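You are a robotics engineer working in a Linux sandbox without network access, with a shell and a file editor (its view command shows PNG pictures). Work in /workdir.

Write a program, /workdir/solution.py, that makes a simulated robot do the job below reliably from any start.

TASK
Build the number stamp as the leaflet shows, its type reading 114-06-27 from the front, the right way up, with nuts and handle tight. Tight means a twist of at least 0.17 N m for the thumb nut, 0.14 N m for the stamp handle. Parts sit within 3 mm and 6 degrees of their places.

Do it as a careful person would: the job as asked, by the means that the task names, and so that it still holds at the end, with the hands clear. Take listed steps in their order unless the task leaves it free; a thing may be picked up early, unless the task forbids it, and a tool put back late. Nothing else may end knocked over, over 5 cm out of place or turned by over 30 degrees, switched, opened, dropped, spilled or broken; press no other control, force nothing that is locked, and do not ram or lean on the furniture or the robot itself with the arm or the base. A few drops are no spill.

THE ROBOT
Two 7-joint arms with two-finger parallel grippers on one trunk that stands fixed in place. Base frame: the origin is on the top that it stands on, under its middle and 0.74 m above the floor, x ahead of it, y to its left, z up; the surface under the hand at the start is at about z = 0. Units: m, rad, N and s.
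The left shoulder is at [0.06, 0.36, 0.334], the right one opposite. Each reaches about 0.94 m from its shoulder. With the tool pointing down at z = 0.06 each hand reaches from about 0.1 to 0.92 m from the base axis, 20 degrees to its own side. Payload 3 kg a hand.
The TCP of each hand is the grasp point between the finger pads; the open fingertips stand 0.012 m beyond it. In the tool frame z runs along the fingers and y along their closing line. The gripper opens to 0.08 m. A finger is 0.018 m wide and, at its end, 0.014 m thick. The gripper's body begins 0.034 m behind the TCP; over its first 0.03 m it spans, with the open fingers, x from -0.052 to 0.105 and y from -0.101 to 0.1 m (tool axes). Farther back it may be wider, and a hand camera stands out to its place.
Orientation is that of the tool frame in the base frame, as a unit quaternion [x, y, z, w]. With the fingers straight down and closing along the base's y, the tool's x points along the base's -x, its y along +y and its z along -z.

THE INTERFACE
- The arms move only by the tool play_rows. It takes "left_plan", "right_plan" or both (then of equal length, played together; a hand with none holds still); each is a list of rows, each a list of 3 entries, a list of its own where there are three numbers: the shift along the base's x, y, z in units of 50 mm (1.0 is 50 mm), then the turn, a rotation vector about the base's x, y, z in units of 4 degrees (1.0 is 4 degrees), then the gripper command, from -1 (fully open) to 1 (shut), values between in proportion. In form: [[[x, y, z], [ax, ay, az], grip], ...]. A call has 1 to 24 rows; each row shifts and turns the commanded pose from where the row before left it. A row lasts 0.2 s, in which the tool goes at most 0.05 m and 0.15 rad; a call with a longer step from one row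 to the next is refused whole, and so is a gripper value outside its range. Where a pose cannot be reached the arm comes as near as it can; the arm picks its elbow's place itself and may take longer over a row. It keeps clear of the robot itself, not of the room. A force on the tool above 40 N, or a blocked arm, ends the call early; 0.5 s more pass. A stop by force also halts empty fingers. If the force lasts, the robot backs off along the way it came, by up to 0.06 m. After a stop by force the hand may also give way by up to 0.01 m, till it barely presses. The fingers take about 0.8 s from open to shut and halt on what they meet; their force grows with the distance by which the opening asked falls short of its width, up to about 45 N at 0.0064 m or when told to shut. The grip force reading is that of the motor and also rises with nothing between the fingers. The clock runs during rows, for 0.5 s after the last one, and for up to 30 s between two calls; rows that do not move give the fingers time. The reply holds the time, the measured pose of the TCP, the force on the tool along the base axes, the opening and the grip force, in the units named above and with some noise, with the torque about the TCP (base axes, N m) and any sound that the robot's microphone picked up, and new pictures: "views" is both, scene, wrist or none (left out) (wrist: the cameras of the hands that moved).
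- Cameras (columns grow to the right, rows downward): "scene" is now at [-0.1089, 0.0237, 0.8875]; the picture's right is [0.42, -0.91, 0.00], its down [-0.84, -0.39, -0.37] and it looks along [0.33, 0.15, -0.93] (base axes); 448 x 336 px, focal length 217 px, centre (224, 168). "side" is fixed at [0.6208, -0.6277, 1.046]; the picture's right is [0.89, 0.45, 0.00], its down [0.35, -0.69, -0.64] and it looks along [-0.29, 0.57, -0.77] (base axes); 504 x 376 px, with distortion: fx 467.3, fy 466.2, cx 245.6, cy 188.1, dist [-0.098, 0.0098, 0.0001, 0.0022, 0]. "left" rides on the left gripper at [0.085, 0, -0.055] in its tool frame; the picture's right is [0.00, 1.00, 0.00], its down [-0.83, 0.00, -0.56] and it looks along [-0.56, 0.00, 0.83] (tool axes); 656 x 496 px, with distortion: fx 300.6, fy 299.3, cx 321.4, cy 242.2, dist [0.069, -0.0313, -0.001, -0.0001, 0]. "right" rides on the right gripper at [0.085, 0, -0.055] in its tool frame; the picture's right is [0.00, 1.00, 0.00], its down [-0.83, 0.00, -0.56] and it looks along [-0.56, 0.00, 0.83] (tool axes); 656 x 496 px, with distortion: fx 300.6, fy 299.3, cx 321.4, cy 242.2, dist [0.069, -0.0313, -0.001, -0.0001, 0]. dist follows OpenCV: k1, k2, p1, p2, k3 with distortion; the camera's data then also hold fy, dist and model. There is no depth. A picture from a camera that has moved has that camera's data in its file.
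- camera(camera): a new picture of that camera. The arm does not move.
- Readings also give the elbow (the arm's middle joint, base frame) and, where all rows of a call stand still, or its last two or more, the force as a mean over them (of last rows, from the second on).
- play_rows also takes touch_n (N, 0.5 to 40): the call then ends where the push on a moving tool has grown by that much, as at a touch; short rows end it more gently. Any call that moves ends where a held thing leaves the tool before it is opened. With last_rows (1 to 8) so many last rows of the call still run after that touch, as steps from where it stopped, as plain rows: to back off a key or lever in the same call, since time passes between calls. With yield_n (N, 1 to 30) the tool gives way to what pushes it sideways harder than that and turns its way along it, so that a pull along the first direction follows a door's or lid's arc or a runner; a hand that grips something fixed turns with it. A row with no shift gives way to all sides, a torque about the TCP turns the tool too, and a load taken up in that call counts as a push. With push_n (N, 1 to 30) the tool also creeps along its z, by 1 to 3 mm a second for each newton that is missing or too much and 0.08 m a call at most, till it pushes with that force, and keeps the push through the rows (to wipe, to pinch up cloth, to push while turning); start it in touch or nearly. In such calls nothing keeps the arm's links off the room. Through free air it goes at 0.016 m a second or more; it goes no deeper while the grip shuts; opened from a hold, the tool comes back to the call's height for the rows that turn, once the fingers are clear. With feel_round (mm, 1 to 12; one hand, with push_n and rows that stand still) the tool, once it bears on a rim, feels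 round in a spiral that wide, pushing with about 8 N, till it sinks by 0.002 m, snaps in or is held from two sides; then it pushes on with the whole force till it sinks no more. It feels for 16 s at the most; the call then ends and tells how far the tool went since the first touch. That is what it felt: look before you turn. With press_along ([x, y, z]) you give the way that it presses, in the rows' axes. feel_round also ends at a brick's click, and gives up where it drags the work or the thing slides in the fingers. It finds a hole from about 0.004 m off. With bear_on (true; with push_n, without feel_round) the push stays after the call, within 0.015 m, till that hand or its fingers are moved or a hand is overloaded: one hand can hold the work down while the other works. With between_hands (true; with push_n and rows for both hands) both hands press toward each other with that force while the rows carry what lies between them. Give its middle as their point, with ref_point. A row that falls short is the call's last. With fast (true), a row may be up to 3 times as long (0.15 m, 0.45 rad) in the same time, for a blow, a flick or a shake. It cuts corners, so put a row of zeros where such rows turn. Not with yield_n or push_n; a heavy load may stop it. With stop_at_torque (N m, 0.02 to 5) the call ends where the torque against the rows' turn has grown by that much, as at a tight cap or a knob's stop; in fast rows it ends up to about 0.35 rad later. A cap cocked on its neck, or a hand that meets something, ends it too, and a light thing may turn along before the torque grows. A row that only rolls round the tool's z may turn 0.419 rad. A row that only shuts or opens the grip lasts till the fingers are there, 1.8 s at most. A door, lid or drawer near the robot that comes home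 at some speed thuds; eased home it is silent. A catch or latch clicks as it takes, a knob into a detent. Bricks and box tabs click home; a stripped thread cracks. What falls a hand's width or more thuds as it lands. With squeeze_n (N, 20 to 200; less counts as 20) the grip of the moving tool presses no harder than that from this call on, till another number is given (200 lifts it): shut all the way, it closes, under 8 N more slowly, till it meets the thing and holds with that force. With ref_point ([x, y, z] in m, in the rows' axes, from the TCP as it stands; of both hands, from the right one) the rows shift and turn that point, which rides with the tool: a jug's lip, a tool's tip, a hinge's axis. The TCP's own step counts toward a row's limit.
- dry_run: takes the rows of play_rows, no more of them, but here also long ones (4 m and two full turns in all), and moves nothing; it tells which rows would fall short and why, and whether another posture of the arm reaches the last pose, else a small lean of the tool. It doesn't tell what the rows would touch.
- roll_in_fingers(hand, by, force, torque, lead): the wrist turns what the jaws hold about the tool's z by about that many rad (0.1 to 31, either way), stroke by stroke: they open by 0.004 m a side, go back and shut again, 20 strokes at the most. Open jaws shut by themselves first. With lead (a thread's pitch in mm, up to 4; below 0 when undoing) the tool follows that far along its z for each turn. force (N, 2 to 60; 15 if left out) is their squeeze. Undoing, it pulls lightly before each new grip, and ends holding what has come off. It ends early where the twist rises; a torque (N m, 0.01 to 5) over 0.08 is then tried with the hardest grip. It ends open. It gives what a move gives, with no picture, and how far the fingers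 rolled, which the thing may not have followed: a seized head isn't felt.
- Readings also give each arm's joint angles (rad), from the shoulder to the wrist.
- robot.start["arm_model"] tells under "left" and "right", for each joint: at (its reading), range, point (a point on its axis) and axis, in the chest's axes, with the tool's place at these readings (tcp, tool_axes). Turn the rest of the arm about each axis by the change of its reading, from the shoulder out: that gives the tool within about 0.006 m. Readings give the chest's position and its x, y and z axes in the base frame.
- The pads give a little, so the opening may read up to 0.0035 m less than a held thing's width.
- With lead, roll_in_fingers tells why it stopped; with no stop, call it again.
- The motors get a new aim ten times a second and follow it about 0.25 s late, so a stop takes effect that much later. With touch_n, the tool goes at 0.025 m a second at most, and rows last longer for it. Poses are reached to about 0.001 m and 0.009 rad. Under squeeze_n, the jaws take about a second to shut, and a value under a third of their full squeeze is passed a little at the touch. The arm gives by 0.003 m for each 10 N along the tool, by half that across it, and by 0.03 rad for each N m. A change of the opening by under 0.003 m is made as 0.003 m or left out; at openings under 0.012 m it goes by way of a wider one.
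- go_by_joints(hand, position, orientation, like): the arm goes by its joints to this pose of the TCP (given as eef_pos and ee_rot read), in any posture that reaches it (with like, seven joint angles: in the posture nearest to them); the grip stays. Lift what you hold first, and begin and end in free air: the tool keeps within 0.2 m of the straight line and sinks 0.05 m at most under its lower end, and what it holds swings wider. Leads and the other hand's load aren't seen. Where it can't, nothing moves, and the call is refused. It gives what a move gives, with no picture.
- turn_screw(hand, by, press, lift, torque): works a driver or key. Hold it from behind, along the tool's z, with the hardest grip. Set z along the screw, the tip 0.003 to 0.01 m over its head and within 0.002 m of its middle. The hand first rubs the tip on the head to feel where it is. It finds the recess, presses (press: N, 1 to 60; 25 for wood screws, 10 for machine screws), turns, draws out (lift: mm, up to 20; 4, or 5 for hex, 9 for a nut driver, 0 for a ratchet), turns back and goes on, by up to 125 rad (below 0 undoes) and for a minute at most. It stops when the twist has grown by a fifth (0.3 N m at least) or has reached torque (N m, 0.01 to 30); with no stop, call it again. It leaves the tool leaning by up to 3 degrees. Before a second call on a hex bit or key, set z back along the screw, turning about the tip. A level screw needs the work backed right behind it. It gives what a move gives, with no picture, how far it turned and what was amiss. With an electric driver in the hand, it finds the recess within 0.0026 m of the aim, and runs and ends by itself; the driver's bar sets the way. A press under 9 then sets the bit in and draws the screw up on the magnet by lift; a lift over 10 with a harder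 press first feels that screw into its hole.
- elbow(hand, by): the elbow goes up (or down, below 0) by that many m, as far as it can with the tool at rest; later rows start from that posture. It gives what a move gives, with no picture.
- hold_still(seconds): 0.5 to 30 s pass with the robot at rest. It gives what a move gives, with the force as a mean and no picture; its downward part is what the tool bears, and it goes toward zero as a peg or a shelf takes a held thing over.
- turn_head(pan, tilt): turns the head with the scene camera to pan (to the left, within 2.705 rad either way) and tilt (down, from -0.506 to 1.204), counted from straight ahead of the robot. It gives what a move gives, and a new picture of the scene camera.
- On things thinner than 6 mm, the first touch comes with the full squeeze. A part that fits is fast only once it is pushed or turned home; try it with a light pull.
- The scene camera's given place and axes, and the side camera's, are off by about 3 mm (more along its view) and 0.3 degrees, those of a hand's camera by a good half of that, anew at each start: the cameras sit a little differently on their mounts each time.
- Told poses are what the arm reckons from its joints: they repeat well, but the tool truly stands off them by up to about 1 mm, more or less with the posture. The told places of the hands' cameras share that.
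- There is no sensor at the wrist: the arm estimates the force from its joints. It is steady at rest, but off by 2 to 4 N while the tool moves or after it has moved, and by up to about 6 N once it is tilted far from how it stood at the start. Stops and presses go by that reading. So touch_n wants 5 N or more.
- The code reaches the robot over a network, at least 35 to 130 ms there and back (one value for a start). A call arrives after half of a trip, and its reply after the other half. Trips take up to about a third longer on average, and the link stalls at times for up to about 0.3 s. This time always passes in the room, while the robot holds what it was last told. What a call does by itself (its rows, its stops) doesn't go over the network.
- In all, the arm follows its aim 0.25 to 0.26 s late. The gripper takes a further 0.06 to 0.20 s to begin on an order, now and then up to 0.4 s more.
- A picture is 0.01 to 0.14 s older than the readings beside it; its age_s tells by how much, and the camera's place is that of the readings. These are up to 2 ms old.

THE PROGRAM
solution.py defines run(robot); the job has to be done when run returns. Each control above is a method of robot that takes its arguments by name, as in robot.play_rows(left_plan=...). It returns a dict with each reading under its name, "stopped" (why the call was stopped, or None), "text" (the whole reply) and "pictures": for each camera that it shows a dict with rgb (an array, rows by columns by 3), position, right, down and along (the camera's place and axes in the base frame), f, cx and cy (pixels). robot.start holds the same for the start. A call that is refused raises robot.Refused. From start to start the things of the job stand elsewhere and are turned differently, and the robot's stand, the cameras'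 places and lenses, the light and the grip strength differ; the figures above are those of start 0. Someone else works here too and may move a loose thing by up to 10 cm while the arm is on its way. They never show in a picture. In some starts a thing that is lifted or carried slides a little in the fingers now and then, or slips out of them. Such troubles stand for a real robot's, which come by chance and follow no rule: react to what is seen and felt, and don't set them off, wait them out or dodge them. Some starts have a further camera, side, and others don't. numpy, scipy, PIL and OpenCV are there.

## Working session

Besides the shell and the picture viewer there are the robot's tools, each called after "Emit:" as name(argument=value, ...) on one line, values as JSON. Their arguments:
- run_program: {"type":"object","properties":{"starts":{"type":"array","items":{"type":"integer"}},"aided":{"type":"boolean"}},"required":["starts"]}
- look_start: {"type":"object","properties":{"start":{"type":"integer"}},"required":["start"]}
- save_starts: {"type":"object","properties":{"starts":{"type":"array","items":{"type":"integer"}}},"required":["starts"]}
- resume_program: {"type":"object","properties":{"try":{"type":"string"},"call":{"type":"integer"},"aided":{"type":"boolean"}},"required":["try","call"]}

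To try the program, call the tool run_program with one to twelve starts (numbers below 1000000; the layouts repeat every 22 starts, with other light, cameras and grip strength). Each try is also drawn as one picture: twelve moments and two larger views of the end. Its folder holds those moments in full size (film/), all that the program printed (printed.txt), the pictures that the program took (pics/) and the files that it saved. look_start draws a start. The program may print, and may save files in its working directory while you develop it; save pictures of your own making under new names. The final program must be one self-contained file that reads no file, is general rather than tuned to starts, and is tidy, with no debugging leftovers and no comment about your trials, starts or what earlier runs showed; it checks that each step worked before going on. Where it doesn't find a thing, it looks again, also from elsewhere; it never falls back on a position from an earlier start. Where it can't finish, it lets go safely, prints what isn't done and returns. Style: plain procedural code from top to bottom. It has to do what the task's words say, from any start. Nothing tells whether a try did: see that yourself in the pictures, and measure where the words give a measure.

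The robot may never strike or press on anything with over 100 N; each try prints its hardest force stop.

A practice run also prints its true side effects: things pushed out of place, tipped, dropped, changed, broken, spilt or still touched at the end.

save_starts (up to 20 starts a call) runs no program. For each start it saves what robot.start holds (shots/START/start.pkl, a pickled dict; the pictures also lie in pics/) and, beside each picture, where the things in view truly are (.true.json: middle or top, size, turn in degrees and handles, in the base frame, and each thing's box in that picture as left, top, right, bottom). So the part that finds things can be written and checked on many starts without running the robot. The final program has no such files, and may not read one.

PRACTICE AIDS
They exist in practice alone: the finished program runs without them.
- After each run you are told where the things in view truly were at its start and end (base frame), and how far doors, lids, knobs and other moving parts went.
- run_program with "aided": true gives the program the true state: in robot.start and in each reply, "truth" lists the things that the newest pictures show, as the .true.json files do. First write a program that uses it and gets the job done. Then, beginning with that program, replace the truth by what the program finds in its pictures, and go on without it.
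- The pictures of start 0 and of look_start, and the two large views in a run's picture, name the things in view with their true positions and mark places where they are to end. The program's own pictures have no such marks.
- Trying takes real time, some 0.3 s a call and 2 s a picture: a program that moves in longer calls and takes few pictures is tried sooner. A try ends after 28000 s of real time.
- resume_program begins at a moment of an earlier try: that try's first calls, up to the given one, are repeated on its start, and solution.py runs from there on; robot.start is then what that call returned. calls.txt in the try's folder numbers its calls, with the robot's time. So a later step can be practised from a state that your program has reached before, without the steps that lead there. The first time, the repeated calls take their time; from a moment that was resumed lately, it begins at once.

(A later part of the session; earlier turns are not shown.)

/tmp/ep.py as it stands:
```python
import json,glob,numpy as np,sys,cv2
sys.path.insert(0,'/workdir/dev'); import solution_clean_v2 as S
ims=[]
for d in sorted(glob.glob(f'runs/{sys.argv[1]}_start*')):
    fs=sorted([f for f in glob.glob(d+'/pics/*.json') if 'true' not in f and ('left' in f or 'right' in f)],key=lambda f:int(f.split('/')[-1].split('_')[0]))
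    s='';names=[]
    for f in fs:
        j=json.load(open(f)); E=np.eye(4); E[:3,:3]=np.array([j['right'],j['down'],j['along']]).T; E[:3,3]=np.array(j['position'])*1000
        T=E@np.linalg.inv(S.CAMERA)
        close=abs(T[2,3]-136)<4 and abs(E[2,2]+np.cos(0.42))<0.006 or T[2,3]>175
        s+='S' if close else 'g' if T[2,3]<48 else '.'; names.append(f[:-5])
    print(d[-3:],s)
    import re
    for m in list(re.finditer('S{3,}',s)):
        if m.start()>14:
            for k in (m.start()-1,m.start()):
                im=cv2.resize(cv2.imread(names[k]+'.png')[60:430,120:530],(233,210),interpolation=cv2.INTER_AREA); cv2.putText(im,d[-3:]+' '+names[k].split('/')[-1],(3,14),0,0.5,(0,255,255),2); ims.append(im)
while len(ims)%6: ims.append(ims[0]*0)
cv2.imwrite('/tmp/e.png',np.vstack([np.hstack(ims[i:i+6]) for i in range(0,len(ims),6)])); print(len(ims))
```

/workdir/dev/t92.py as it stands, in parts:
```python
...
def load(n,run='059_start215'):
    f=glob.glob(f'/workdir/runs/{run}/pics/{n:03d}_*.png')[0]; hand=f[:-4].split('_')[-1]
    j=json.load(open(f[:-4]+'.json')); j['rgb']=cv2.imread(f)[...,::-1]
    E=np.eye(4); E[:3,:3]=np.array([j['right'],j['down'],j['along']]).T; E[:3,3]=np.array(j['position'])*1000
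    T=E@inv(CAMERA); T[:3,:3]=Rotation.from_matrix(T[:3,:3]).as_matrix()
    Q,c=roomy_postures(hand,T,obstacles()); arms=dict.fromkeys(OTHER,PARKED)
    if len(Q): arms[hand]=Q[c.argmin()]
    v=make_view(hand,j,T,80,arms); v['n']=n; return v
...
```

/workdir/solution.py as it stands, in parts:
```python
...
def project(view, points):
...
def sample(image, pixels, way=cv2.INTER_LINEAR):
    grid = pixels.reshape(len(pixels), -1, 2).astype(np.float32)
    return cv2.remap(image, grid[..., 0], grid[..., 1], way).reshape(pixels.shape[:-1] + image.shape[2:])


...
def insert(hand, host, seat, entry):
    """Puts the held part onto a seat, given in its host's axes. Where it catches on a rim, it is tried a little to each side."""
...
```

View /tmp/e.png

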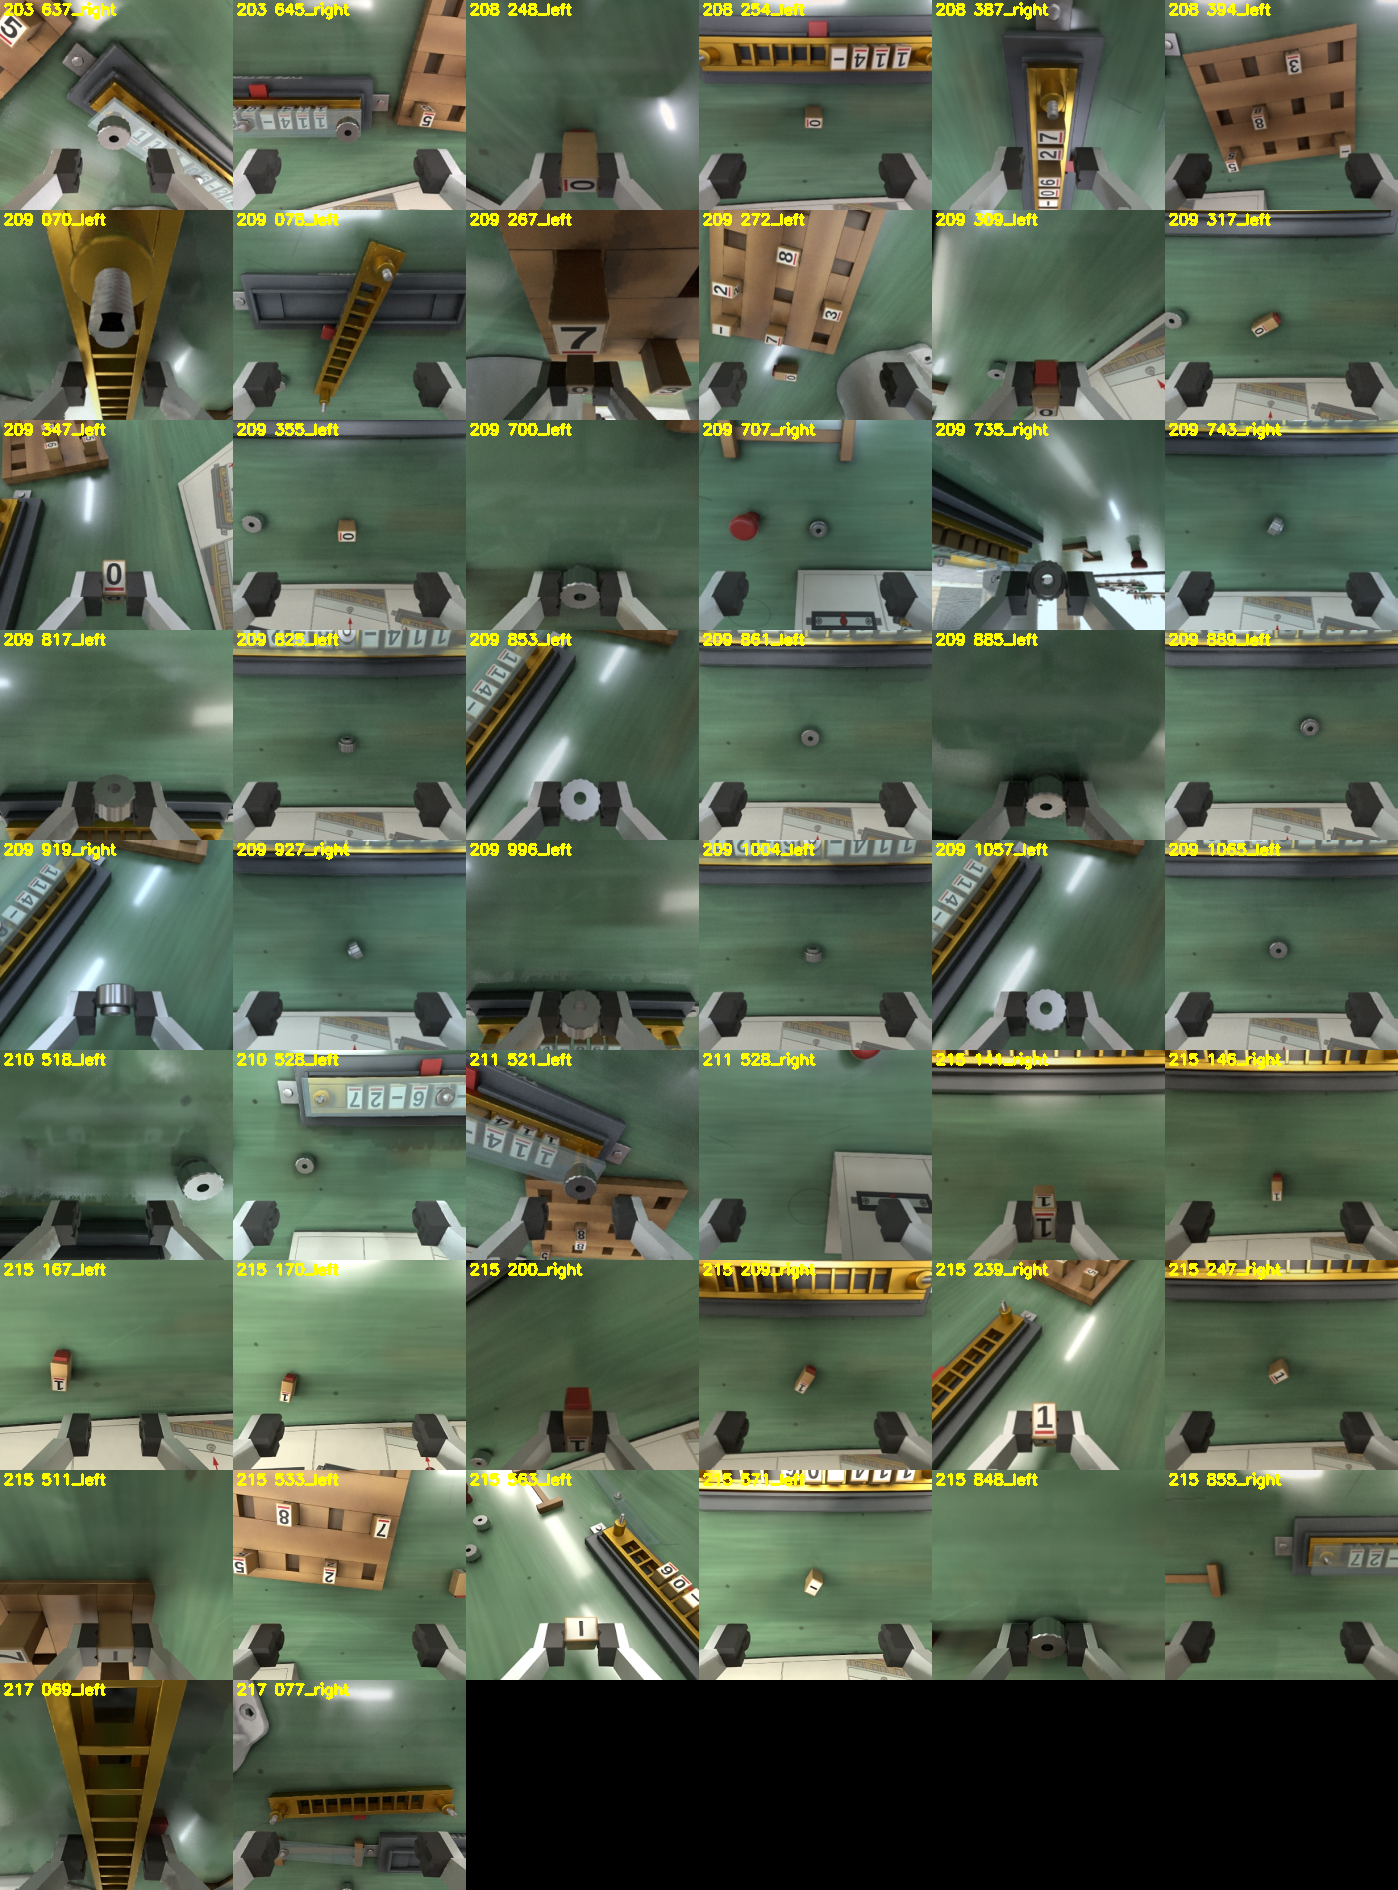

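```bash
cd /workdir; cp dev/solution_clean_v2.py solution.py; md5sum solution.py; df -h /workdir | tail -1
```

```text
e1344b5405f63950d85163dacb8650aa  solution.py
/dev/vda        252G  4.3G   77G   6% /
```

Emit:
run_program(starts=[219,220,221,222,223,224,225,226,227,228,229,230])

```text
start 219: the program ran to its end; ended at 1059 s after 835 calls; force stops 0; side effects: none; picture: runs/064_start219/film.png
truly, at the start (base frame, m): stamp frame middle [0.055, -0.168, 0.023], turned 144.0 degrees; number type middle [0.268, 0.325, 0.023], turned -114.0 degrees; number type middle [0.301, 0.26, 0.023], turned -114.0 degrees; number type middle [0.18, 0.263, 0.023], turned -114.0 degrees; dash type middle [0.338, 0.344, 0.023], turned -114.0 degrees; number type middle [0.235, 0.389, 0.023], turned -114.0 degrees; number type middle [0.231, 0.24, 0.023], turned -114.0 degrees; dash type middle [0.198, 0.305, 0.023], turned -114.0 degrees; number type middle [0.319, 0.302, 0.023], turned -114.0 degrees; number type middle [0.287, 0.367, 0.023], turned -114.0 degrees; stamp cover middle [0.257, -0.319, 0.02], turned -99.0 degrees; thumb nut middle [0.219, -0.132, 0.008], turned -164.0 degrees; thumb nut middle [0.279, -0.113, 0.008], turned 166.0 degrees; stamp handle middle [0.334, -0.182, 0.018], turned -4.0 degrees; stamp leaflet middle [0.482, -0.051, 0.133], turned -95.0 degrees; spare type middle [0.217, 0.347, 0.023], turned -114.0 degrees
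truly, at the end (base frame, m): stamp frame middle [0.188, 0.05, 0.04], turned -90.0 degrees; number type middle [0.194, 0.122, 0.033], turned -90.0 degrees; number type middle [0.195, 0.104, 0.033], turned -90.0 degrees; number type middle [0.195, 0.086, 0.033], turned -90.0 degrees; dash type middle [0.195, 0.014, 0.033], turned -90.0 degrees; number type middle [0.195, 0.05, 0.033], turned -90.0 degrees; number type middle [0.195, 0.032, 0.033], turned -90.0 degrees; dash type middle [0.195, 0.068, 0.033], turned -90.0 degrees; number type middle [0.195, -0.004, 0.033], turned -90.0 degrees; number type middle [0.195, -0.022, 0.033], turned -90.0 degrees; stamp cover middle [0.195, 0.05, 0.058], turned 90.0 degrees; thumb nut middle [0.195, -0.05, 0.064], turned 44.0 degrees; thumb nut middle [0.195, 0.15, 0.064], turned -86.0 degrees; stamp handle middle [0.195, 0.05, 0.078], turned -92.0 degrees
The stamp is built and reads 114-06-27.

start 220: the program ran to its end; ended at 1280 s after 1188 calls; force stops 0; side effects: none; picture: runs/064_start220/film.png
truly, at the start (base frame, m): stamp frame middle [0.155, -0.061, 0.023], turned -77.0 degrees; number type middle [0.244, 0.505, 0.023], turned -56.0 degrees; number type middle [0.316, 0.499, 0.023], turned -56.0 degrees; number type middle [0.25, 0.398, 0.023], turned -56.0 degrees; dash type middle [0.264, 0.575, 0.023], turned -56.0 degrees; number type middle [0.172, 0.512, 0.023], turned -56.0 degrees; number type middle [0.296, 0.43, 0.023], turned -56.0 degrees; dash type middle [0.224, 0.436, 0.023], turned -56.0 degrees; number type middle [0.29, 0.537, 0.023], turned -56.0 degrees; number type middle [0.218, 0.543, 0.023], turned -56.0 degrees; stamp cover middle [0.304, -0.016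, 0.018], turned -87.0 degrees; thumb nut middle [0.372, 0.112, 0.008], turned -113.0 degrees; thumb nut middle [0.384, -0.084, 0.008], turned -84.0 degrees; stamp handle middle [0.46, -0.092, 0.018], turned 121.0 degrees; stamp leaflet middle [0.531, 0.226, 0.133], turned -97.0 degrees; spare type middle [0.198, 0.474, 0.023], turned -56.0 degrees
truly, at the end (base frame, m): stamp frame middle [0.238, 0.199, 0.04], turned -90.0 degrees; number type middle [0.245, 0.271, 0.033], turned -90.0 degrees; number type middle [0.245, 0.253, 0.033], turned -91.0 degrees; number type middle [0.245, 0.236, 0.033], turned -90.0 degrees; dash type middle [0.245, 0.164, 0.033], turned -90.0 degrees; number type middle [0.245, 0.2, 0.033], turned -90.0 degrees; number type middle [0.245, 0.181, 0.033], turned -89.0 degrees; dash type middle [0.245, 0.218, 0.033], turned -90.0 degrees; number type middle [0.245, 0.146, 0.033], turned -90.0 degrees; number type middle [0.246, 0.128, 0.033], turned -90.0 degrees; stamp cover middle [0.245, 0.199, 0.058], turned -90.0 degrees; thumb nut middle [0.245, 0.299, 0.064], turned -85.0 degrees; thumb nut middle [0.246, 0.099, 0.064], turned 101.0 degrees; stamp handle middle [0.245, 0.199, 0.078], turned 111.0 degrees
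The stamp is built and reads 114-06-27.

start 221: the program ran to its end; ended at 1216 s after 1151 calls; force stops 0; side effects: none; picture: runs/064_start221/film.png
truly, at the start (base frame, m): stamp frame middle [0.099, -0.117, 0.023], turned -94.0 degrees; number type middle [0.259, 0.531, 0.023], turned -57.0 degrees; number type middle [0.331, 0.523, 0.023], turned -57.0 degrees; number type middle [0.262, 0.423, 0.023], turned -57.0 degrees; dash type middle [0.28, 0.6, 0.023], turned -57.0 degrees; number type middle [0.187, 0.539, 0.023], turned -57.0 degrees; number type middle [0.309, 0.454, 0.023], turned -57.0 degrees; dash type middle [0.237, 0.462, 0.023], turned -57.0 degrees; number type middle [0.306, 0.562, 0.023], turned -57.0 degrees; number type middle [0.233, 0.569, 0.023], turned -57.0 degrees; stamp cover middle [0.272, 0.03, 0.008], turned 26.0 degrees; thumb nut middle [0.366, 0.006, 0.008], turned -91.0 degrees; thumb nut middle [0.427, -0.099, 0.008], turned -114.0 degrees; stamp handle middle [0.26, -0.213, 0.018], turned -8.0 degrees; stamp leaflet middle [0.512, 0.151, 0.133], turned -92.0 degrees; spare type middle [0.356, 0.485, 0.023], turned -57.0 degrees
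truly, at the end (base frame, m): stamp frame middle [0.238, 0.199, 0.04], turned -90.0 degrees; number type middle [0.244, 0.271, 0.033], turned -90.0 degrees; number type middle [0.245, 0.253, 0.033], turned -90.0 degrees; number type middle [0.245, 0.235, 0.033], turned -90.0 degrees; dash type middle [0.245, 0.163, 0.033], turned -90.0 degrees; number type middle [0.245, 0.199, 0.033], turned -90.0 degrees; number type middle [0.245, 0.181, 0.033], turned -90.0 degrees; dash type middle [0.245, 0.217, 0.033], turned -90.0 degrees; number type middle [0.245, 0.145, 0.033], turned -90.0 degrees; number type middle [0.245, 0.127, 0.033], turned -90.0 degrees; stamp cover middle [0.245, 0.199, 0.058], turned 90.0 degrees; thumb nut middle [0.245, 0.099, 0.064], turned 87.0 degrees; thumb nut middle [0.245, 0.299, 0.064], turned -85.0 degrees; stamp handle middle [0.245, 0.199, 0.078], turned -72.0 degrees
The stamp is built and reads 114-06-27.

start 222: the program ran to its end; ended at 1264 s after 910 calls; force stops 0; side effects: none; picture: runs/064_start222/film.png
truly, at the start (base frame, m): stamp frame middle [0.142, -0.084, 0.023], turned -106.0 degrees; number type middle [0.268, 0.413, 0.023], turned -89.0 degrees; number type middle [0.324, 0.368, 0.023], turned -89.0 degrees; number type middle [0.213, 0.32, 0.023], turned -89.0 degrees; dash type middle [0.323, 0.46, 0.023], turned -89.0 degrees; number type middle [0.211, 0.458, 0.023], turned -89.0 degrees; number type middle [0.269, 0.321, 0.023], turned -89.0 degrees; dash type middle [0.213, 0.366, 0.023], turned -89.0 degrees; number type middle [0.324, 0.414, 0.023], turned -89.0 degrees; number type middle [0.267, 0.459, 0.023], turned -89.0 degrees; stamp cover middle [0.294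, -0.071, 0.02], turned -102.0 degrees; thumb nut middle [0.399, -0.074, 0.008], turned -82.0 degrees; thumb nut middle [0.489, -0.128, 0.008], turned -87.0 degrees; stamp handle middle [0.248, -0.327, 0.018], turned 42.0 degrees; stamp leaflet middle [0.559, 0.206, 0.133], turned -100.0 degrees
truly, at the end (base frame, m): stamp frame middle [0.238, 0.099, 0.04], turned -90.0 degrees; number type middle [0.244, 0.171, 0.033], turned -90.0 degrees; number type middle [0.244, 0.153, 0.033], turned -90.0 degrees; number type middle [0.244, 0.135, 0.033], turned -90.0 degrees; dash type middle [0.245, 0.063, 0.033], turned -90.0 degrees; number type middle [0.244, 0.099, 0.033], turned -90.0 degrees; number type middle [0.245, 0.081, 0.033], turned -90.0 degrees; dash type middle [0.244, 0.117, 0.033], turned 90.0 degrees; number type middle [0.245, 0.045, 0.033], turned -90.0 degrees; number type middle [0.245, 0.027, 0.033], turned -90.0 degrees; stamp cover middle [0.246, 0.1, 0.058], turned -90.0 degrees; thumb nut middle [0.245, 0.199, 0.064], turned 111.0 degrees; thumb nut middle [0.245, -0.001, 0.064], turned 137.0 degrees; stamp handle middle [0.246, 0.1, 0.078], turned -5.0 degrees
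The stamp is built and reads 114-06-27.

start 223: the program ran to its end; ended at 1106 s after 818 calls; force stops 0; side effects: none; picture: runs/064_start223/film.png
truly, at the start (base frame, m): stamp frame middle [0.047, -0.24, 0.023], turned -3.0 degrees; number type middle [0.271, 0.293, 0.023], turned -103.0 degrees; number type middle [0.315, 0.236, 0.023], turned -103.0 degrees; number type middle [0.196, 0.216, 0.023], turned -103.0 degrees; dash type middle [0.336, 0.325, 0.023], turned -103.0 degrees; number type middle [0.227, 0.351, 0.023], turned -103.0 degrees; number type middle [0.25, 0.204, 0.023], turned -103.0 degrees; dash type middle [0.206, 0.261, 0.023], turned -103.0 degrees; number type middle [0.326, 0.28, 0.023], turned -103.0 degrees; number type middle [0.282, 0.338, 0.023], turned -103.0 degrees; stamp cover middle [0.259, -0.261, 0.017], turned 106.0 degrees; thumb nut middle [0.379, -0.067, 0.008], turned -56.0 degrees; thumb nut middle [0.491, -0.163, 0.008], turned 29.0 degrees; stamp handle middle [0.354, -0.451, 0.018], turned -135.0 degrees; stamp leaflet middle [0.56, 0.113, 0.133], turned -102.0 degrees; type rack middle [0.266, 0.271, 0.008], turned -103.0 degrees
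truly, at the end (base frame, m): stamp frame middle [0.238, -0.001, 0.04], turned -90.0 degrees; number type middle [0.244, 0.071, 0.033], turned -89.0 degrees; number type middle [0.244, 0.053, 0.033], turned -90.0 degrees; number type middle [0.244, 0.035, 0.033], turned -90.0 degrees; dash type middle [0.245, -0.037, 0.033], turned -90.0 degrees; number type middle [0.244, -0.001, 0.033], turned -90.0 degrees; number type middle [0.245, -0.019, 0.033], turned -90.0 degrees; dash type middle [0.244, 0.017, 0.033], turned -90.0 degrees; number type middle [0.245, -0.055, 0.033], turned -90.0 degrees; number type middle [0.245, -0.073, 0.033], turned -89.0 degrees; stamp cover middle [0.245, -0.001, 0.058], turned 90.0 degrees; thumb nut middle [0.244, 0.099, 0.064], turned 120.0 degrees; thumb nut middle [0.245, -0.101, 0.064], turned 137.0 degrees; stamp handle middle [0.245, -0.001, 0.078], turned -142.0 degrees
The stamp is built and reads 114-06-27.

start 224: the program ran to its end; ended at 1033 s after 817 calls; force stops 0; side effects: none; picture: runs/064_start224/film.png
truly, at the start (base frame, m): stamp frame middle [0.082, -0.208, 0.023], turned -35.0 degrees; number type middle [0.254, 0.225, 0.023], turned -64.0 degrees; number type middle [0.325, 0.208, 0.023], turned -64.0 degrees; number type middle [0.244, 0.118, 0.023], turned -64.0 degrees; dash type middle [0.285, 0.291, 0.023], turned -64.0 degrees; number type middle [0.184, 0.242, 0.023], turned -64.0 degrees; number type middle [0.294, 0.142, 0.023], turned -64.0 degrees; dash type middle [0.224, 0.159, 0.023], turned -64.0 degrees; number type middle [0.305, 0.249, 0.023], turned -64.0 degrees; number type middle [0.234, 0.266, 0.023], turned -64.0 degrees; stamp cover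 middle [0.362, -0.14, 0.008], turned -99.0 degrees; thumb nut middle [0.397, -0.309, 0.008], turned -58.0 degrees; thumb nut middle [0.394, -0.429, 0.008], turned 145.0 degrees; stamp handle middle [0.26, -0.522, 0.018], turned 29.0 degrees; stamp leaflet middle [0.555, 0.017, 0.133], turned -78.0 degrees; cover rest middle [0.29, -0.39, 0.006], turned -90.0 degrees
truly, at the end (base frame, m): stamp frame middle [0.238, -0.1, 0.04], turned -90.0 degrees; number type middle [0.245, -0.028, 0.033], turned -90.0 degrees; number type middle [0.245, -0.046, 0.033], turned -90.0 degrees; number type middle [0.245, -0.064, 0.033], turned -90.0 degrees; dash type middle [0.245, -0.136, 0.033], turned -90.0 degrees; number type middle [0.245, -0.1, 0.033], turned -90.0 degrees; number type middle [0.245, -0.118, 0.033], turned -90.0 degrees; dash type middle [0.245, -0.082, 0.033], turned -90.0 degrees; number type middle [0.246, -0.154, 0.033], turned -90.0 degrees; number type middle [0.246, -0.172, 0.033], turned -90.0 degrees; stamp cover middle [0.245, -0.1, 0.058], turned -90.0 degrees; thumb nut middle [0.246, -0.199, 0.064], turned 54.0 degrees; thumb nut middle [0.244, 0.001, 0.064], turned -40.0 degrees; stamp handle middle [0.245, -0.1, 0.078], turned -17.0 degrees
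The stamp is built and reads 114-06-27.

start 225: the program ran to its end; ended at 1601 s after 1484 calls; force stops 0; side effects: none; picture: runs/064_start225/film.png
truly, at the start (base frame, m): number type middle [0.204, 0.084, 0.023], turned -97.0 degrees; number type middle [0.254, 0.031, 0.023], turned -97.0 degrees; number type middle [0.138, -0.001, 0.023], turned -97.0 degrees; dash type middle [0.266, 0.123, 0.023], turned -97.0 degrees; number type middle [0.154, 0.136, 0.023], turned -97.0 degrees; number type middle [0.193, -0.008, 0.023], turned -97.0 degrees; dash type middle [0.143, 0.045, 0.023], turned -97.0 degrees; number type middle [0.26, 0.077, 0.023], turned -97.0 degrees; number type middle [0.21, 0.129, 0.023], turned -97.0 degrees; stamp cover middle [0.298, -0.512, 0.02], turned -89.0 degrees; thumb nut middle [0.331, -0.296, 0.008], turned 95.0 degrees; thumb nut middle [0.384, -0.399, 0.008], turned -116.0 degrees; stamp handle middle [0.439, -0.517, 0.018], turned -73.0 degrees; stamp leaflet middle [0.519, -0.095, 0.133], turned -71.0 degrees; cover rest middle [0.298, -0.512, 0.006], turned -89.0 degrees
truly, at the end (base frame, m): stamp frame middle [0.238, -0.2, 0.04], turned -90.0 degrees; number type middle [0.244, -0.127, 0.033], turned -90.0 degrees; number type middle [0.245, -0.145, 0.033], turned -89.0 degrees; number type middle [0.245, -0.163, 0.033], turned -89.0 degrees; dash type middle [0.245, -0.235, 0.033], turned -90.0 degrees; number type middle [0.245, -0.199, 0.033], turned -90.0 degrees; number type middle [0.245, -0.217, 0.033], turned -90.0 degrees; dash type middle [0.245, -0.181, 0.033], turned -90.0 degrees; number type middle [0.246, -0.253, 0.033], turned -90.0 degrees; number type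 middle [0.246, -0.271, 0.033], turned -90.0 degrees; stamp cover middle [0.245, -0.2, 0.058], turned -90.0 degrees; thumb nut middle [0.246, -0.3, 0.064], turned -74.0 degrees; thumb nut middle [0.244, -0.1, 0.064], turned 55.0 degrees; stamp handle middle [0.245, -0.2, 0.078], turned -168.0 degrees
The stamp is built and reads 114-06-27.

start 226: the program ran to its end; ended at 1028 s after 1010 calls; force stops 0; side effects: none; picture: runs/064_start226/film.png
truly, at the start (base frame, m): stamp frame middle [0.154, -0.107, 0.023], turned -61.0 degrees; number type middle [0.315, 0.518, 0.023], turned -72.0 degrees; number type middle [0.382, 0.491, 0.023], turned -72.0 degrees; number type middle [0.289, 0.413, 0.023], turned -72.0 degrees; dash type middle [0.354, 0.578, 0.023], turned -72.0 degrees; number type middle [0.248, 0.545, 0.023], turned -72.0 degrees; number type middle [0.343, 0.43, 0.023], turned -72.0 degrees; dash type middle [0.276, 0.457, 0.023], turned -72.0 degrees; number type middle [0.368, 0.535, 0.023], turned -72.0 degrees; number type middle [0.301, 0.561, 0.023], turned -72.0 degrees; stamp cover middle [0.397, 0.098, 0.008], turned 122.0 degrees; thumb nut middle [0.377, 0.067, 0.008], turned -98.0 degrees; thumb nut middle [0.362, -0.128, 0.008], turned 99.0 degrees; stamp handle middle [0.43, -0.211, 0.018], turned 140.0 degrees; stamp leaflet middle [0.596, 0.179, 0.133], turned -89.0 degrees; spare type middle [0.329, 0.474, 0.023], turned -72.0 degrees
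truly, at the end (base frame, m): stamp frame middle [0.238, 0.2, 0.04], turned -90.0 degrees; number type middle [0.245, 0.273, 0.033], turned -89.0 degrees; number type middle [0.245, 0.255, 0.033], turned -90.0 degrees; number type middle [0.245, 0.237, 0.033], turned -90.0 degrees; dash type middle [0.245, 0.165, 0.033], turned -90.0 degrees; number type middle [0.245, 0.201, 0.033], turned -90.0 degrees; number type middle [0.245, 0.182, 0.033], turned -89.0 degrees; dash type middle [0.245, 0.218, 0.033], turned -90.0 degrees; number type middle [0.245, 0.147, 0.033], turned -90.0 degrees; number type middle [0.245, 0.129, 0.033], turned -90.0 degrees; stamp cover middle [0.245, 0.2, 0.058], turned -90.0 degrees; thumb nut middle [0.246, 0.1, 0.064], turned 70.0 degrees; thumb nut middle [0.245, 0.3, 0.064], turned 141.0 degrees; stamp handle middle [0.245, 0.2, 0.078], turned 132.0 degrees
The stamp is built and reads 114-06-27.

start 227: the program ran to its end; ended at 921 s after 744 calls; force stops 0; side effects: none; picture: runs/064_start227/film.png
truly, at the start (base frame, m): stamp frame middle [0.448, -0.515, 0.023], turned 86.0 degrees; number type middle [0.184, 0.172, 0.023], turned -77.0 degrees; number type middle [0.249, 0.14, 0.023], turned -77.0 degrees; number type middle [0.15, 0.07, 0.023], turned -77.0 degrees; dash type middle [0.228, 0.23, 0.023], turned -77.0 degrees; number type middle [0.119, 0.204, 0.023], turned -77.0 degrees; number type middle [0.205, 0.083, 0.023], turned -77.0 degrees; dash type middle [0.14, 0.115, 0.023], turned -77.0 degrees; number type middle [0.239, 0.185, 0.023], turned -77.0 degrees; number type middle [0.174, 0.217, 0.023], turned -77.0 degrees; stamp cover middle [0.405, -0.154, 0.008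], turned -117.0 degrees; thumb nut middle [0.343, -0.216, 0.008], turned -101.0 degrees; thumb nut middle [0.28, -0.251, 0.008], turned -87.0 degrees; stamp handle middle [0.376, -0.351, 0.018], turned -63.0 degrees; stamp leaflet middle [0.6, -0.124, 0.133], turned -88.0 degrees; cover rest middle [0.29, -0.39, 0.006], turned -90.0 degrees
truly, at the end (base frame, m): stamp frame middle [0.238, -0.1, 0.04], turned -90.0 degrees; number type middle [0.245, -0.028, 0.033], turned -89.0 degrees; number type middle [0.245, -0.046, 0.033], turned -89.0 degrees; number type middle [0.245, -0.063, 0.033], turned -90.0 degrees; dash type middle [0.245, -0.136, 0.033], turned -90.0 degrees; number type middle [0.245, -0.1, 0.033], turned -90.0 degrees; number type middle [0.245, -0.118, 0.033], turned -90.0 degrees; dash type middle [0.245, -0.082, 0.033], turned -90.0 degrees; number type middle [0.246, -0.153, 0.033], turned -90.0 degrees; number type middle [0.246, -0.171, 0.033], turned -90.0 degrees; stamp cover middle [0.244, -0.1, 0.058], turned -90.0 degrees; thumb nut middle [0.244, 0.001, 0.064], turned 5.0 degrees; thumb nut middle [0.245, -0.199, 0.064], turned -180.0 degrees; stamp handle middle [0.244, -0.1, 0.078], turned -151.0 degrees
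The stamp is built and reads 114-06-27.

start 228: the program ran to its end; ended at 1169 s after 948 calls; force stops 0; side effects: none; picture: runs/064_start228/film.png
truly, at the start (base frame, m): stamp frame middle [0.113, -0.236, 0.023], turned 171.0 degrees; number type middle [0.338, 0.257, 0.023], turned -99.0 degrees; number type middle [0.386, 0.203, 0.023], turned -99.0 degrees; number type middle [0.268, 0.174, 0.023], turned -99.0 degrees; dash type middle [0.4, 0.294, 0.023], turned -99.0 degrees; number type middle [0.289, 0.311, 0.023], turned -99.0 degrees; number type middle [0.324, 0.166, 0.023], turned -99.0 degrees; dash type middle [0.275, 0.22, 0.023], turned -99.0 degrees; number type middle [0.393, 0.249, 0.023], turned -99.0 degrees; number type middle [0.345, 0.303, 0.023], turned -99.0 degrees; stamp cover middle [0.286, -0.305, 0.02], turned -88.0 degrees; thumb nut middle [0.403, -0.215, 0.008], turned -87.0 degrees; thumb nut middle [0.323, -0.135, 0.008], turned -114.0 degrees; stamp handle middle [0.355, -0.342, 0.018], turned 95.0 degrees; stamp leaflet middle [0.566, -0.018, 0.133], turned -98.0 degrees; spare type middle [0.379, 0.158, 0.023], turned -99.0 degrees
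truly, at the end (base frame, m): stamp frame middle [0.238, 0.001, 0.04], turned -90.0 degrees; number type middle [0.245, 0.073, 0.033], turned -90.0 degrees; number type middle [0.245, 0.055, 0.033], turned -90.0 degrees; number type middle [0.245, 0.037, 0.033], turned -90.0 degrees; dash type middle [0.246, -0.035, 0.033], turned -90.0 degrees; number type middle [0.245, 0.001, 0.033], turned -90.0 degrees; number type middle [0.245, -0.017, 0.033], turned -90.0 degrees; dash type middle [0.245, 0.019, 0.033], turned -90.0 degrees; number type middle [0.246, -0.053, 0.033], turned -90.0 degrees; number type middle [0.246, -0.071, 0.033], turned -90.0 degrees; stamp cover middle [0.244, 0.001, 0.058], turned -90.0 degrees; thumb nut middle [0.246, -0.099, 0.064], turned 33.0 degrees; thumb nut middle [0.245, 0.101, 0.064], turned 62.0 degrees; stamp handle middle [0.244, 0.001, 0.078], turned 10.0 degrees
The stamp is built and reads 114-06-27.

start 229: the program ran to its end; ended at 1069 s after 802 calls; force stops 0; side effects: none; picture: runs/064_start229/film.png
truly, at the start (base frame, m): stamp frame middle [0.214, -0.198, 0.023], turned -85.0 degrees; number type middle [0.359, 0.385, 0.023], turned -93.0 degrees; number type middle [0.413, 0.336, 0.023], turned -93.0 degrees; number type middle [0.298, 0.296, 0.023], turned -93.0 degrees; dash type middle [0.417, 0.428, 0.023], turned -93.0 degrees; number type middle [0.306, 0.433, 0.023], turned -93.0 degrees; number type middle [0.354, 0.293, 0.023], turned -93.0 degrees; dash type middle [0.301, 0.342, 0.023], turned -93.0 degrees; number type middle [0.415, 0.382, 0.023], turned -93.0 degrees; number type middle [0.362, 0.431, 0.023], turned -93.0 degrees; stamp cover middle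 [0.14, -0.162, 0.008], turned -85.0 degrees; thumb nut middle [0.38, -0.021, 0.008], turned -94.0 degrees; thumb nut middle [0.374, -0.177, 0.008], turned -102.0 degrees; stamp handle middle [0.408, -0.314, 0.018], turned 101.0 degrees; stamp leaflet middle [0.578, 0.077, 0.133], turned -94.0 degrees; spare type middle [0.41, 0.29, 0.023], turned -93.0 degrees
truly, at the end (base frame, m): stamp frame middle [0.238, 0.1, 0.04], turned -90.0 degrees; number type middle [0.245, 0.172, 0.033], turned -89.0 degrees; number type middle [0.245, 0.154, 0.033], turned -89.0 degrees; number type middle [0.245, 0.136, 0.033], turned -90.0 degrees; dash type middle [0.246, 0.064, 0.033], turned -90.0 degrees; number type middle [0.245, 0.1, 0.033], turned -90.0 degrees; number type middle [0.245, 0.082, 0.033], turned -90.0 degrees; dash type middle [0.245, 0.118, 0.033], turned -90.0 degrees; number type middle [0.246, 0.046, 0.033], turned -90.0 degrees; number type middle [0.246, 0.028, 0.033], turned -90.0 degrees; stamp cover middle [0.245, 0.1, 0.058], turned 90.0 degrees; thumb nut middle [0.244, 0.2, 0.064], turned 157.0 degrees; thumb nut middle [0.246, 0.0, 0.064], turned 9.0 degrees; stamp handle middle [0.245, 0.1, 0.078], turned 73.0 degrees
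The stamp is built and reads 114-06-27.

start 230: the program ran to its end; ended at 913 s after 731 calls; force stops 0; side effects: none; picture: runs/064_start230/film.png
truly, at the start (base frame, m): stamp frame middle [0.328, -0.046, 0.023], turned -72.0 degrees; number type middle [0.313, 0.285, 0.023], turned -80.0 degrees; number type middle [0.376, 0.249, 0.023], turned -80.0 degrees; number type middle [0.274, 0.185, 0.023], turned -80.0 degrees; dash type middle [0.361, 0.34, 0.023], turned -80.0 degrees; number type middle [0.251, 0.321, 0.023], turned -80.0 degrees; number type middle [0.329, 0.195, 0.023], turned -80.0 degrees; dash type middle [0.266, 0.23, 0.023], turned -80.0 degrees; number type middle [0.369, 0.295, 0.023], turned -80.0 degrees; number type middle [0.306, 0.331, 0.023], turned -80.0 degrees; stamp cover middle [0.137, -0.153, 0.008], turned 97.0 degrees; thumb nut middle [0.428, -0.142, 0.008], turned 8.0 degrees; thumb nut middle [0.391, -0.263, 0.008], turned -125.0 degrees; stamp handle middle [0.469, -0.24, 0.018], turned -78.0 degrees; stamp leaflet middle [0.58, 0.035, 0.133], turned -86.0 degrees; spare type middle [0.384, 0.204, 0.023], turned -80.0 degrees
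truly, at the end (base frame, m): stamp frame middle [0.238, 0.0, 0.04], turned -90.0 degrees; number type middle [0.244, 0.072, 0.033], turned -90.0 degrees; number type middle [0.245, 0.054, 0.033], turned -90.0 degrees; number type middle [0.245, 0.036, 0.033], turned -90.0 degrees; dash type middle [0.246, -0.036, 0.033], turned -90.0 degrees; number type middle [0.245, 0.0, 0.033], turned -90.0 degrees; number type middle [0.245, -0.018, 0.033], turned -90.0 degrees; dash type middle [0.245, 0.018, 0.033], turned -89.0 degrees; number type middle [0.246, -0.054, 0.033], turned -90.0 degrees; number type middle [0.246, -0.072, 0.033], turned -89.0 degrees; stamp cover middle [0.245, -0.001, 0.058], turned 90.0 degrees; thumb nut middle [0.245, 0.1, 0.064], turned -176.0 degrees; thumb nut middle [0.245, -0.1, 0.064], turned -16.0 degrees; stamp handle middle [0.245, -0.001, 0.078], turned -106.0 degrees
The stamp is built and reads 114-06-27.
```

```bash
cd /workdir; python /tmp/ep.py 064; cat > /tmp/end.py <<'E'
import json,glob,numpy as np,sys,cv2
sys.path.insert(0,'/workdir/dev'); import solution_clean_v2 as S
C={219:(195,50),220:(245,199),221:(245,199),222:(245,99),223:(245,-1),224:(245,-100),225:(245,-200),226:(245,200),227:(245,-100),228:(245,1),229:(245,100),230:(245,0)}
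rows=[]
for s,(cx,cy) in C.items():
    d=f'runs/064_start{s}'
    fs=sorted([f for f in glob.glob(d+'/pics/*.json') if 'true' not in f and ('left' in f or 'right' in f)],key=lambda f:int(f.split('/')[-1].split('_')[0]))
    out=[]
    def rect(f):
        j=json.load(open(f)); E=np.eye(4); E[:3,:3]=np.array([j['right'],j['down'],j['along']]).T; E[:3,3]=np.array(j['position'])*1000
        v=dict(eye=E,focal=np.array([j['f'],j['fy']]),centre=np.array([j['cx'],j['cy']]),dist=j['dist'])
        x,y=np.meshgrid(np.arange(cx+28,cx-28,-0.6),np.arange(cy+125,cy-125,-0.6),indexing='ij')
        return S.sample(cv2.imread(f[:-5]+'.png'),S.project(v,np.stack([x,y,0*x+51],2)))
    ims=[rect(f) for f in fs]
    def score(im):
        g=im.astype(float); return sum(min(np.clip(g[50:62,208+30*k-8:208+30*k+8,2]-g[50:62,208+30*k-8:208+30*k+8,1]-10,0,30).mean(),8)*(g[34:46,208+30*k-8:208+30*k+8,0].mean()>90) for k in range(-4,5))
    best=max(ims[-45:],key=score); row=np.hstack([best,ims[-1]]); cv2.putText(row,str(s),(2,13),0,0.5,(0,255,255),2); rows.append(row)
cv2.imwrite('/tmp/f.png',np.vstack(rows))
E
python /tmp/end.py; md5sum solution.py runs/064_start230/solution.py; grep -nE "open\(|pickle|trace|truth|import " solution.py
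```

```text
219 SSSSSSSSSSSSSSSSS.....gg...gg.....g.....g.....g...g.....g...g.....g...g.....g.....g.....g.....g.....gg....gg....gg....gg...
220 SSSSSSSSSSSSSSSSS..gg..g....g.....g.....g...g.....g...g.....g...g.....g.....g.....g.....g.....gg....gg.....gg....gg...
221 SSSSSSSSSSSSSSSSS..gg..g....g.....g.....g.....g...g.....g.......g.....g.....g.....g.....gg....gg..gg.....gg....gg...
222 SSSSSSSSSSSSSSSSS..gg.....g.....g.....g...g.......g...gSSSSSSS.gg.SSSSSSS.gg.SSSSSSS..g.....g...g.......g.....g.....g.....g.....gg....gg....ggSSSSSSS.gg....gg...
223 SSSSSSSSSSSSSSSSS..g..SSSSSSS..gg.....g.....g.....g.....g...g.....g...g.....g.....g.....g.....g......gg...gg....gg....gg....gg...
224 SSSSSSSSSSSSSSSSS.gg..gg..g....g.....g.....g.....g.....g..gg.....g.....g.....g.....g.....gg....gg....gg....gg...
225 SSSSSSSSSSSSSSSSS..gg.....g.....g.....g..gg.......g.....g.....g.....g.....gSSSSSSS..g.SSSSSSS...g..gg.....g.....gg....gg......SSSSSSSSSSSSSSSSSSSSSSSSSS.....gg....gg..gg...
226 SSSSSSSSSSSSSSSSS..gg.....g.....g.....g.....g.....g.....g.....g.....g.....g.......gg....gg....gg....gg...gg...
227 SSSSSSSSSSSSSSSSS..gg.....g.....g.......g.....g.....g...g.....g.....g.....g.....g..gg.....gg....gg....gg..gg....gg...
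228 SSSSSSSSSSSSSSSSS.gg..gg.....g.....g.....g.....g.....g.....g.....g.....g.....g.....gg........SSSSSSS..........gg....gg....gg...
229 SSSSSSSSSSSSSSSSS..gg.....g.......g.....g.......g.....g.......g.....g.....g.....g.....g.....gg....gSSSSSSS.gg....gg....gg...
230 SSSSSSSSSSSSSSSSS..gg.....g.....g.....g.....g.....g...g.....g.....g.....g...SSS..g.....gg....gg....gg....gg...
24
e1344b5405f63950d85163dacb8650aa  solution.py
e1344b5405f63950d85163dacb8650aa  runs/064_start230/solution.py
6:import functools
7:import itertools
9:import cv2
10:import numpy as np
11:from numpy.linalg import inv, norm
12:from scipy.interpolate import CubicSpline
13:from scipy.sparse.csgraph import dijkstra
14:from scipy.spatial.transform import Rotation
```

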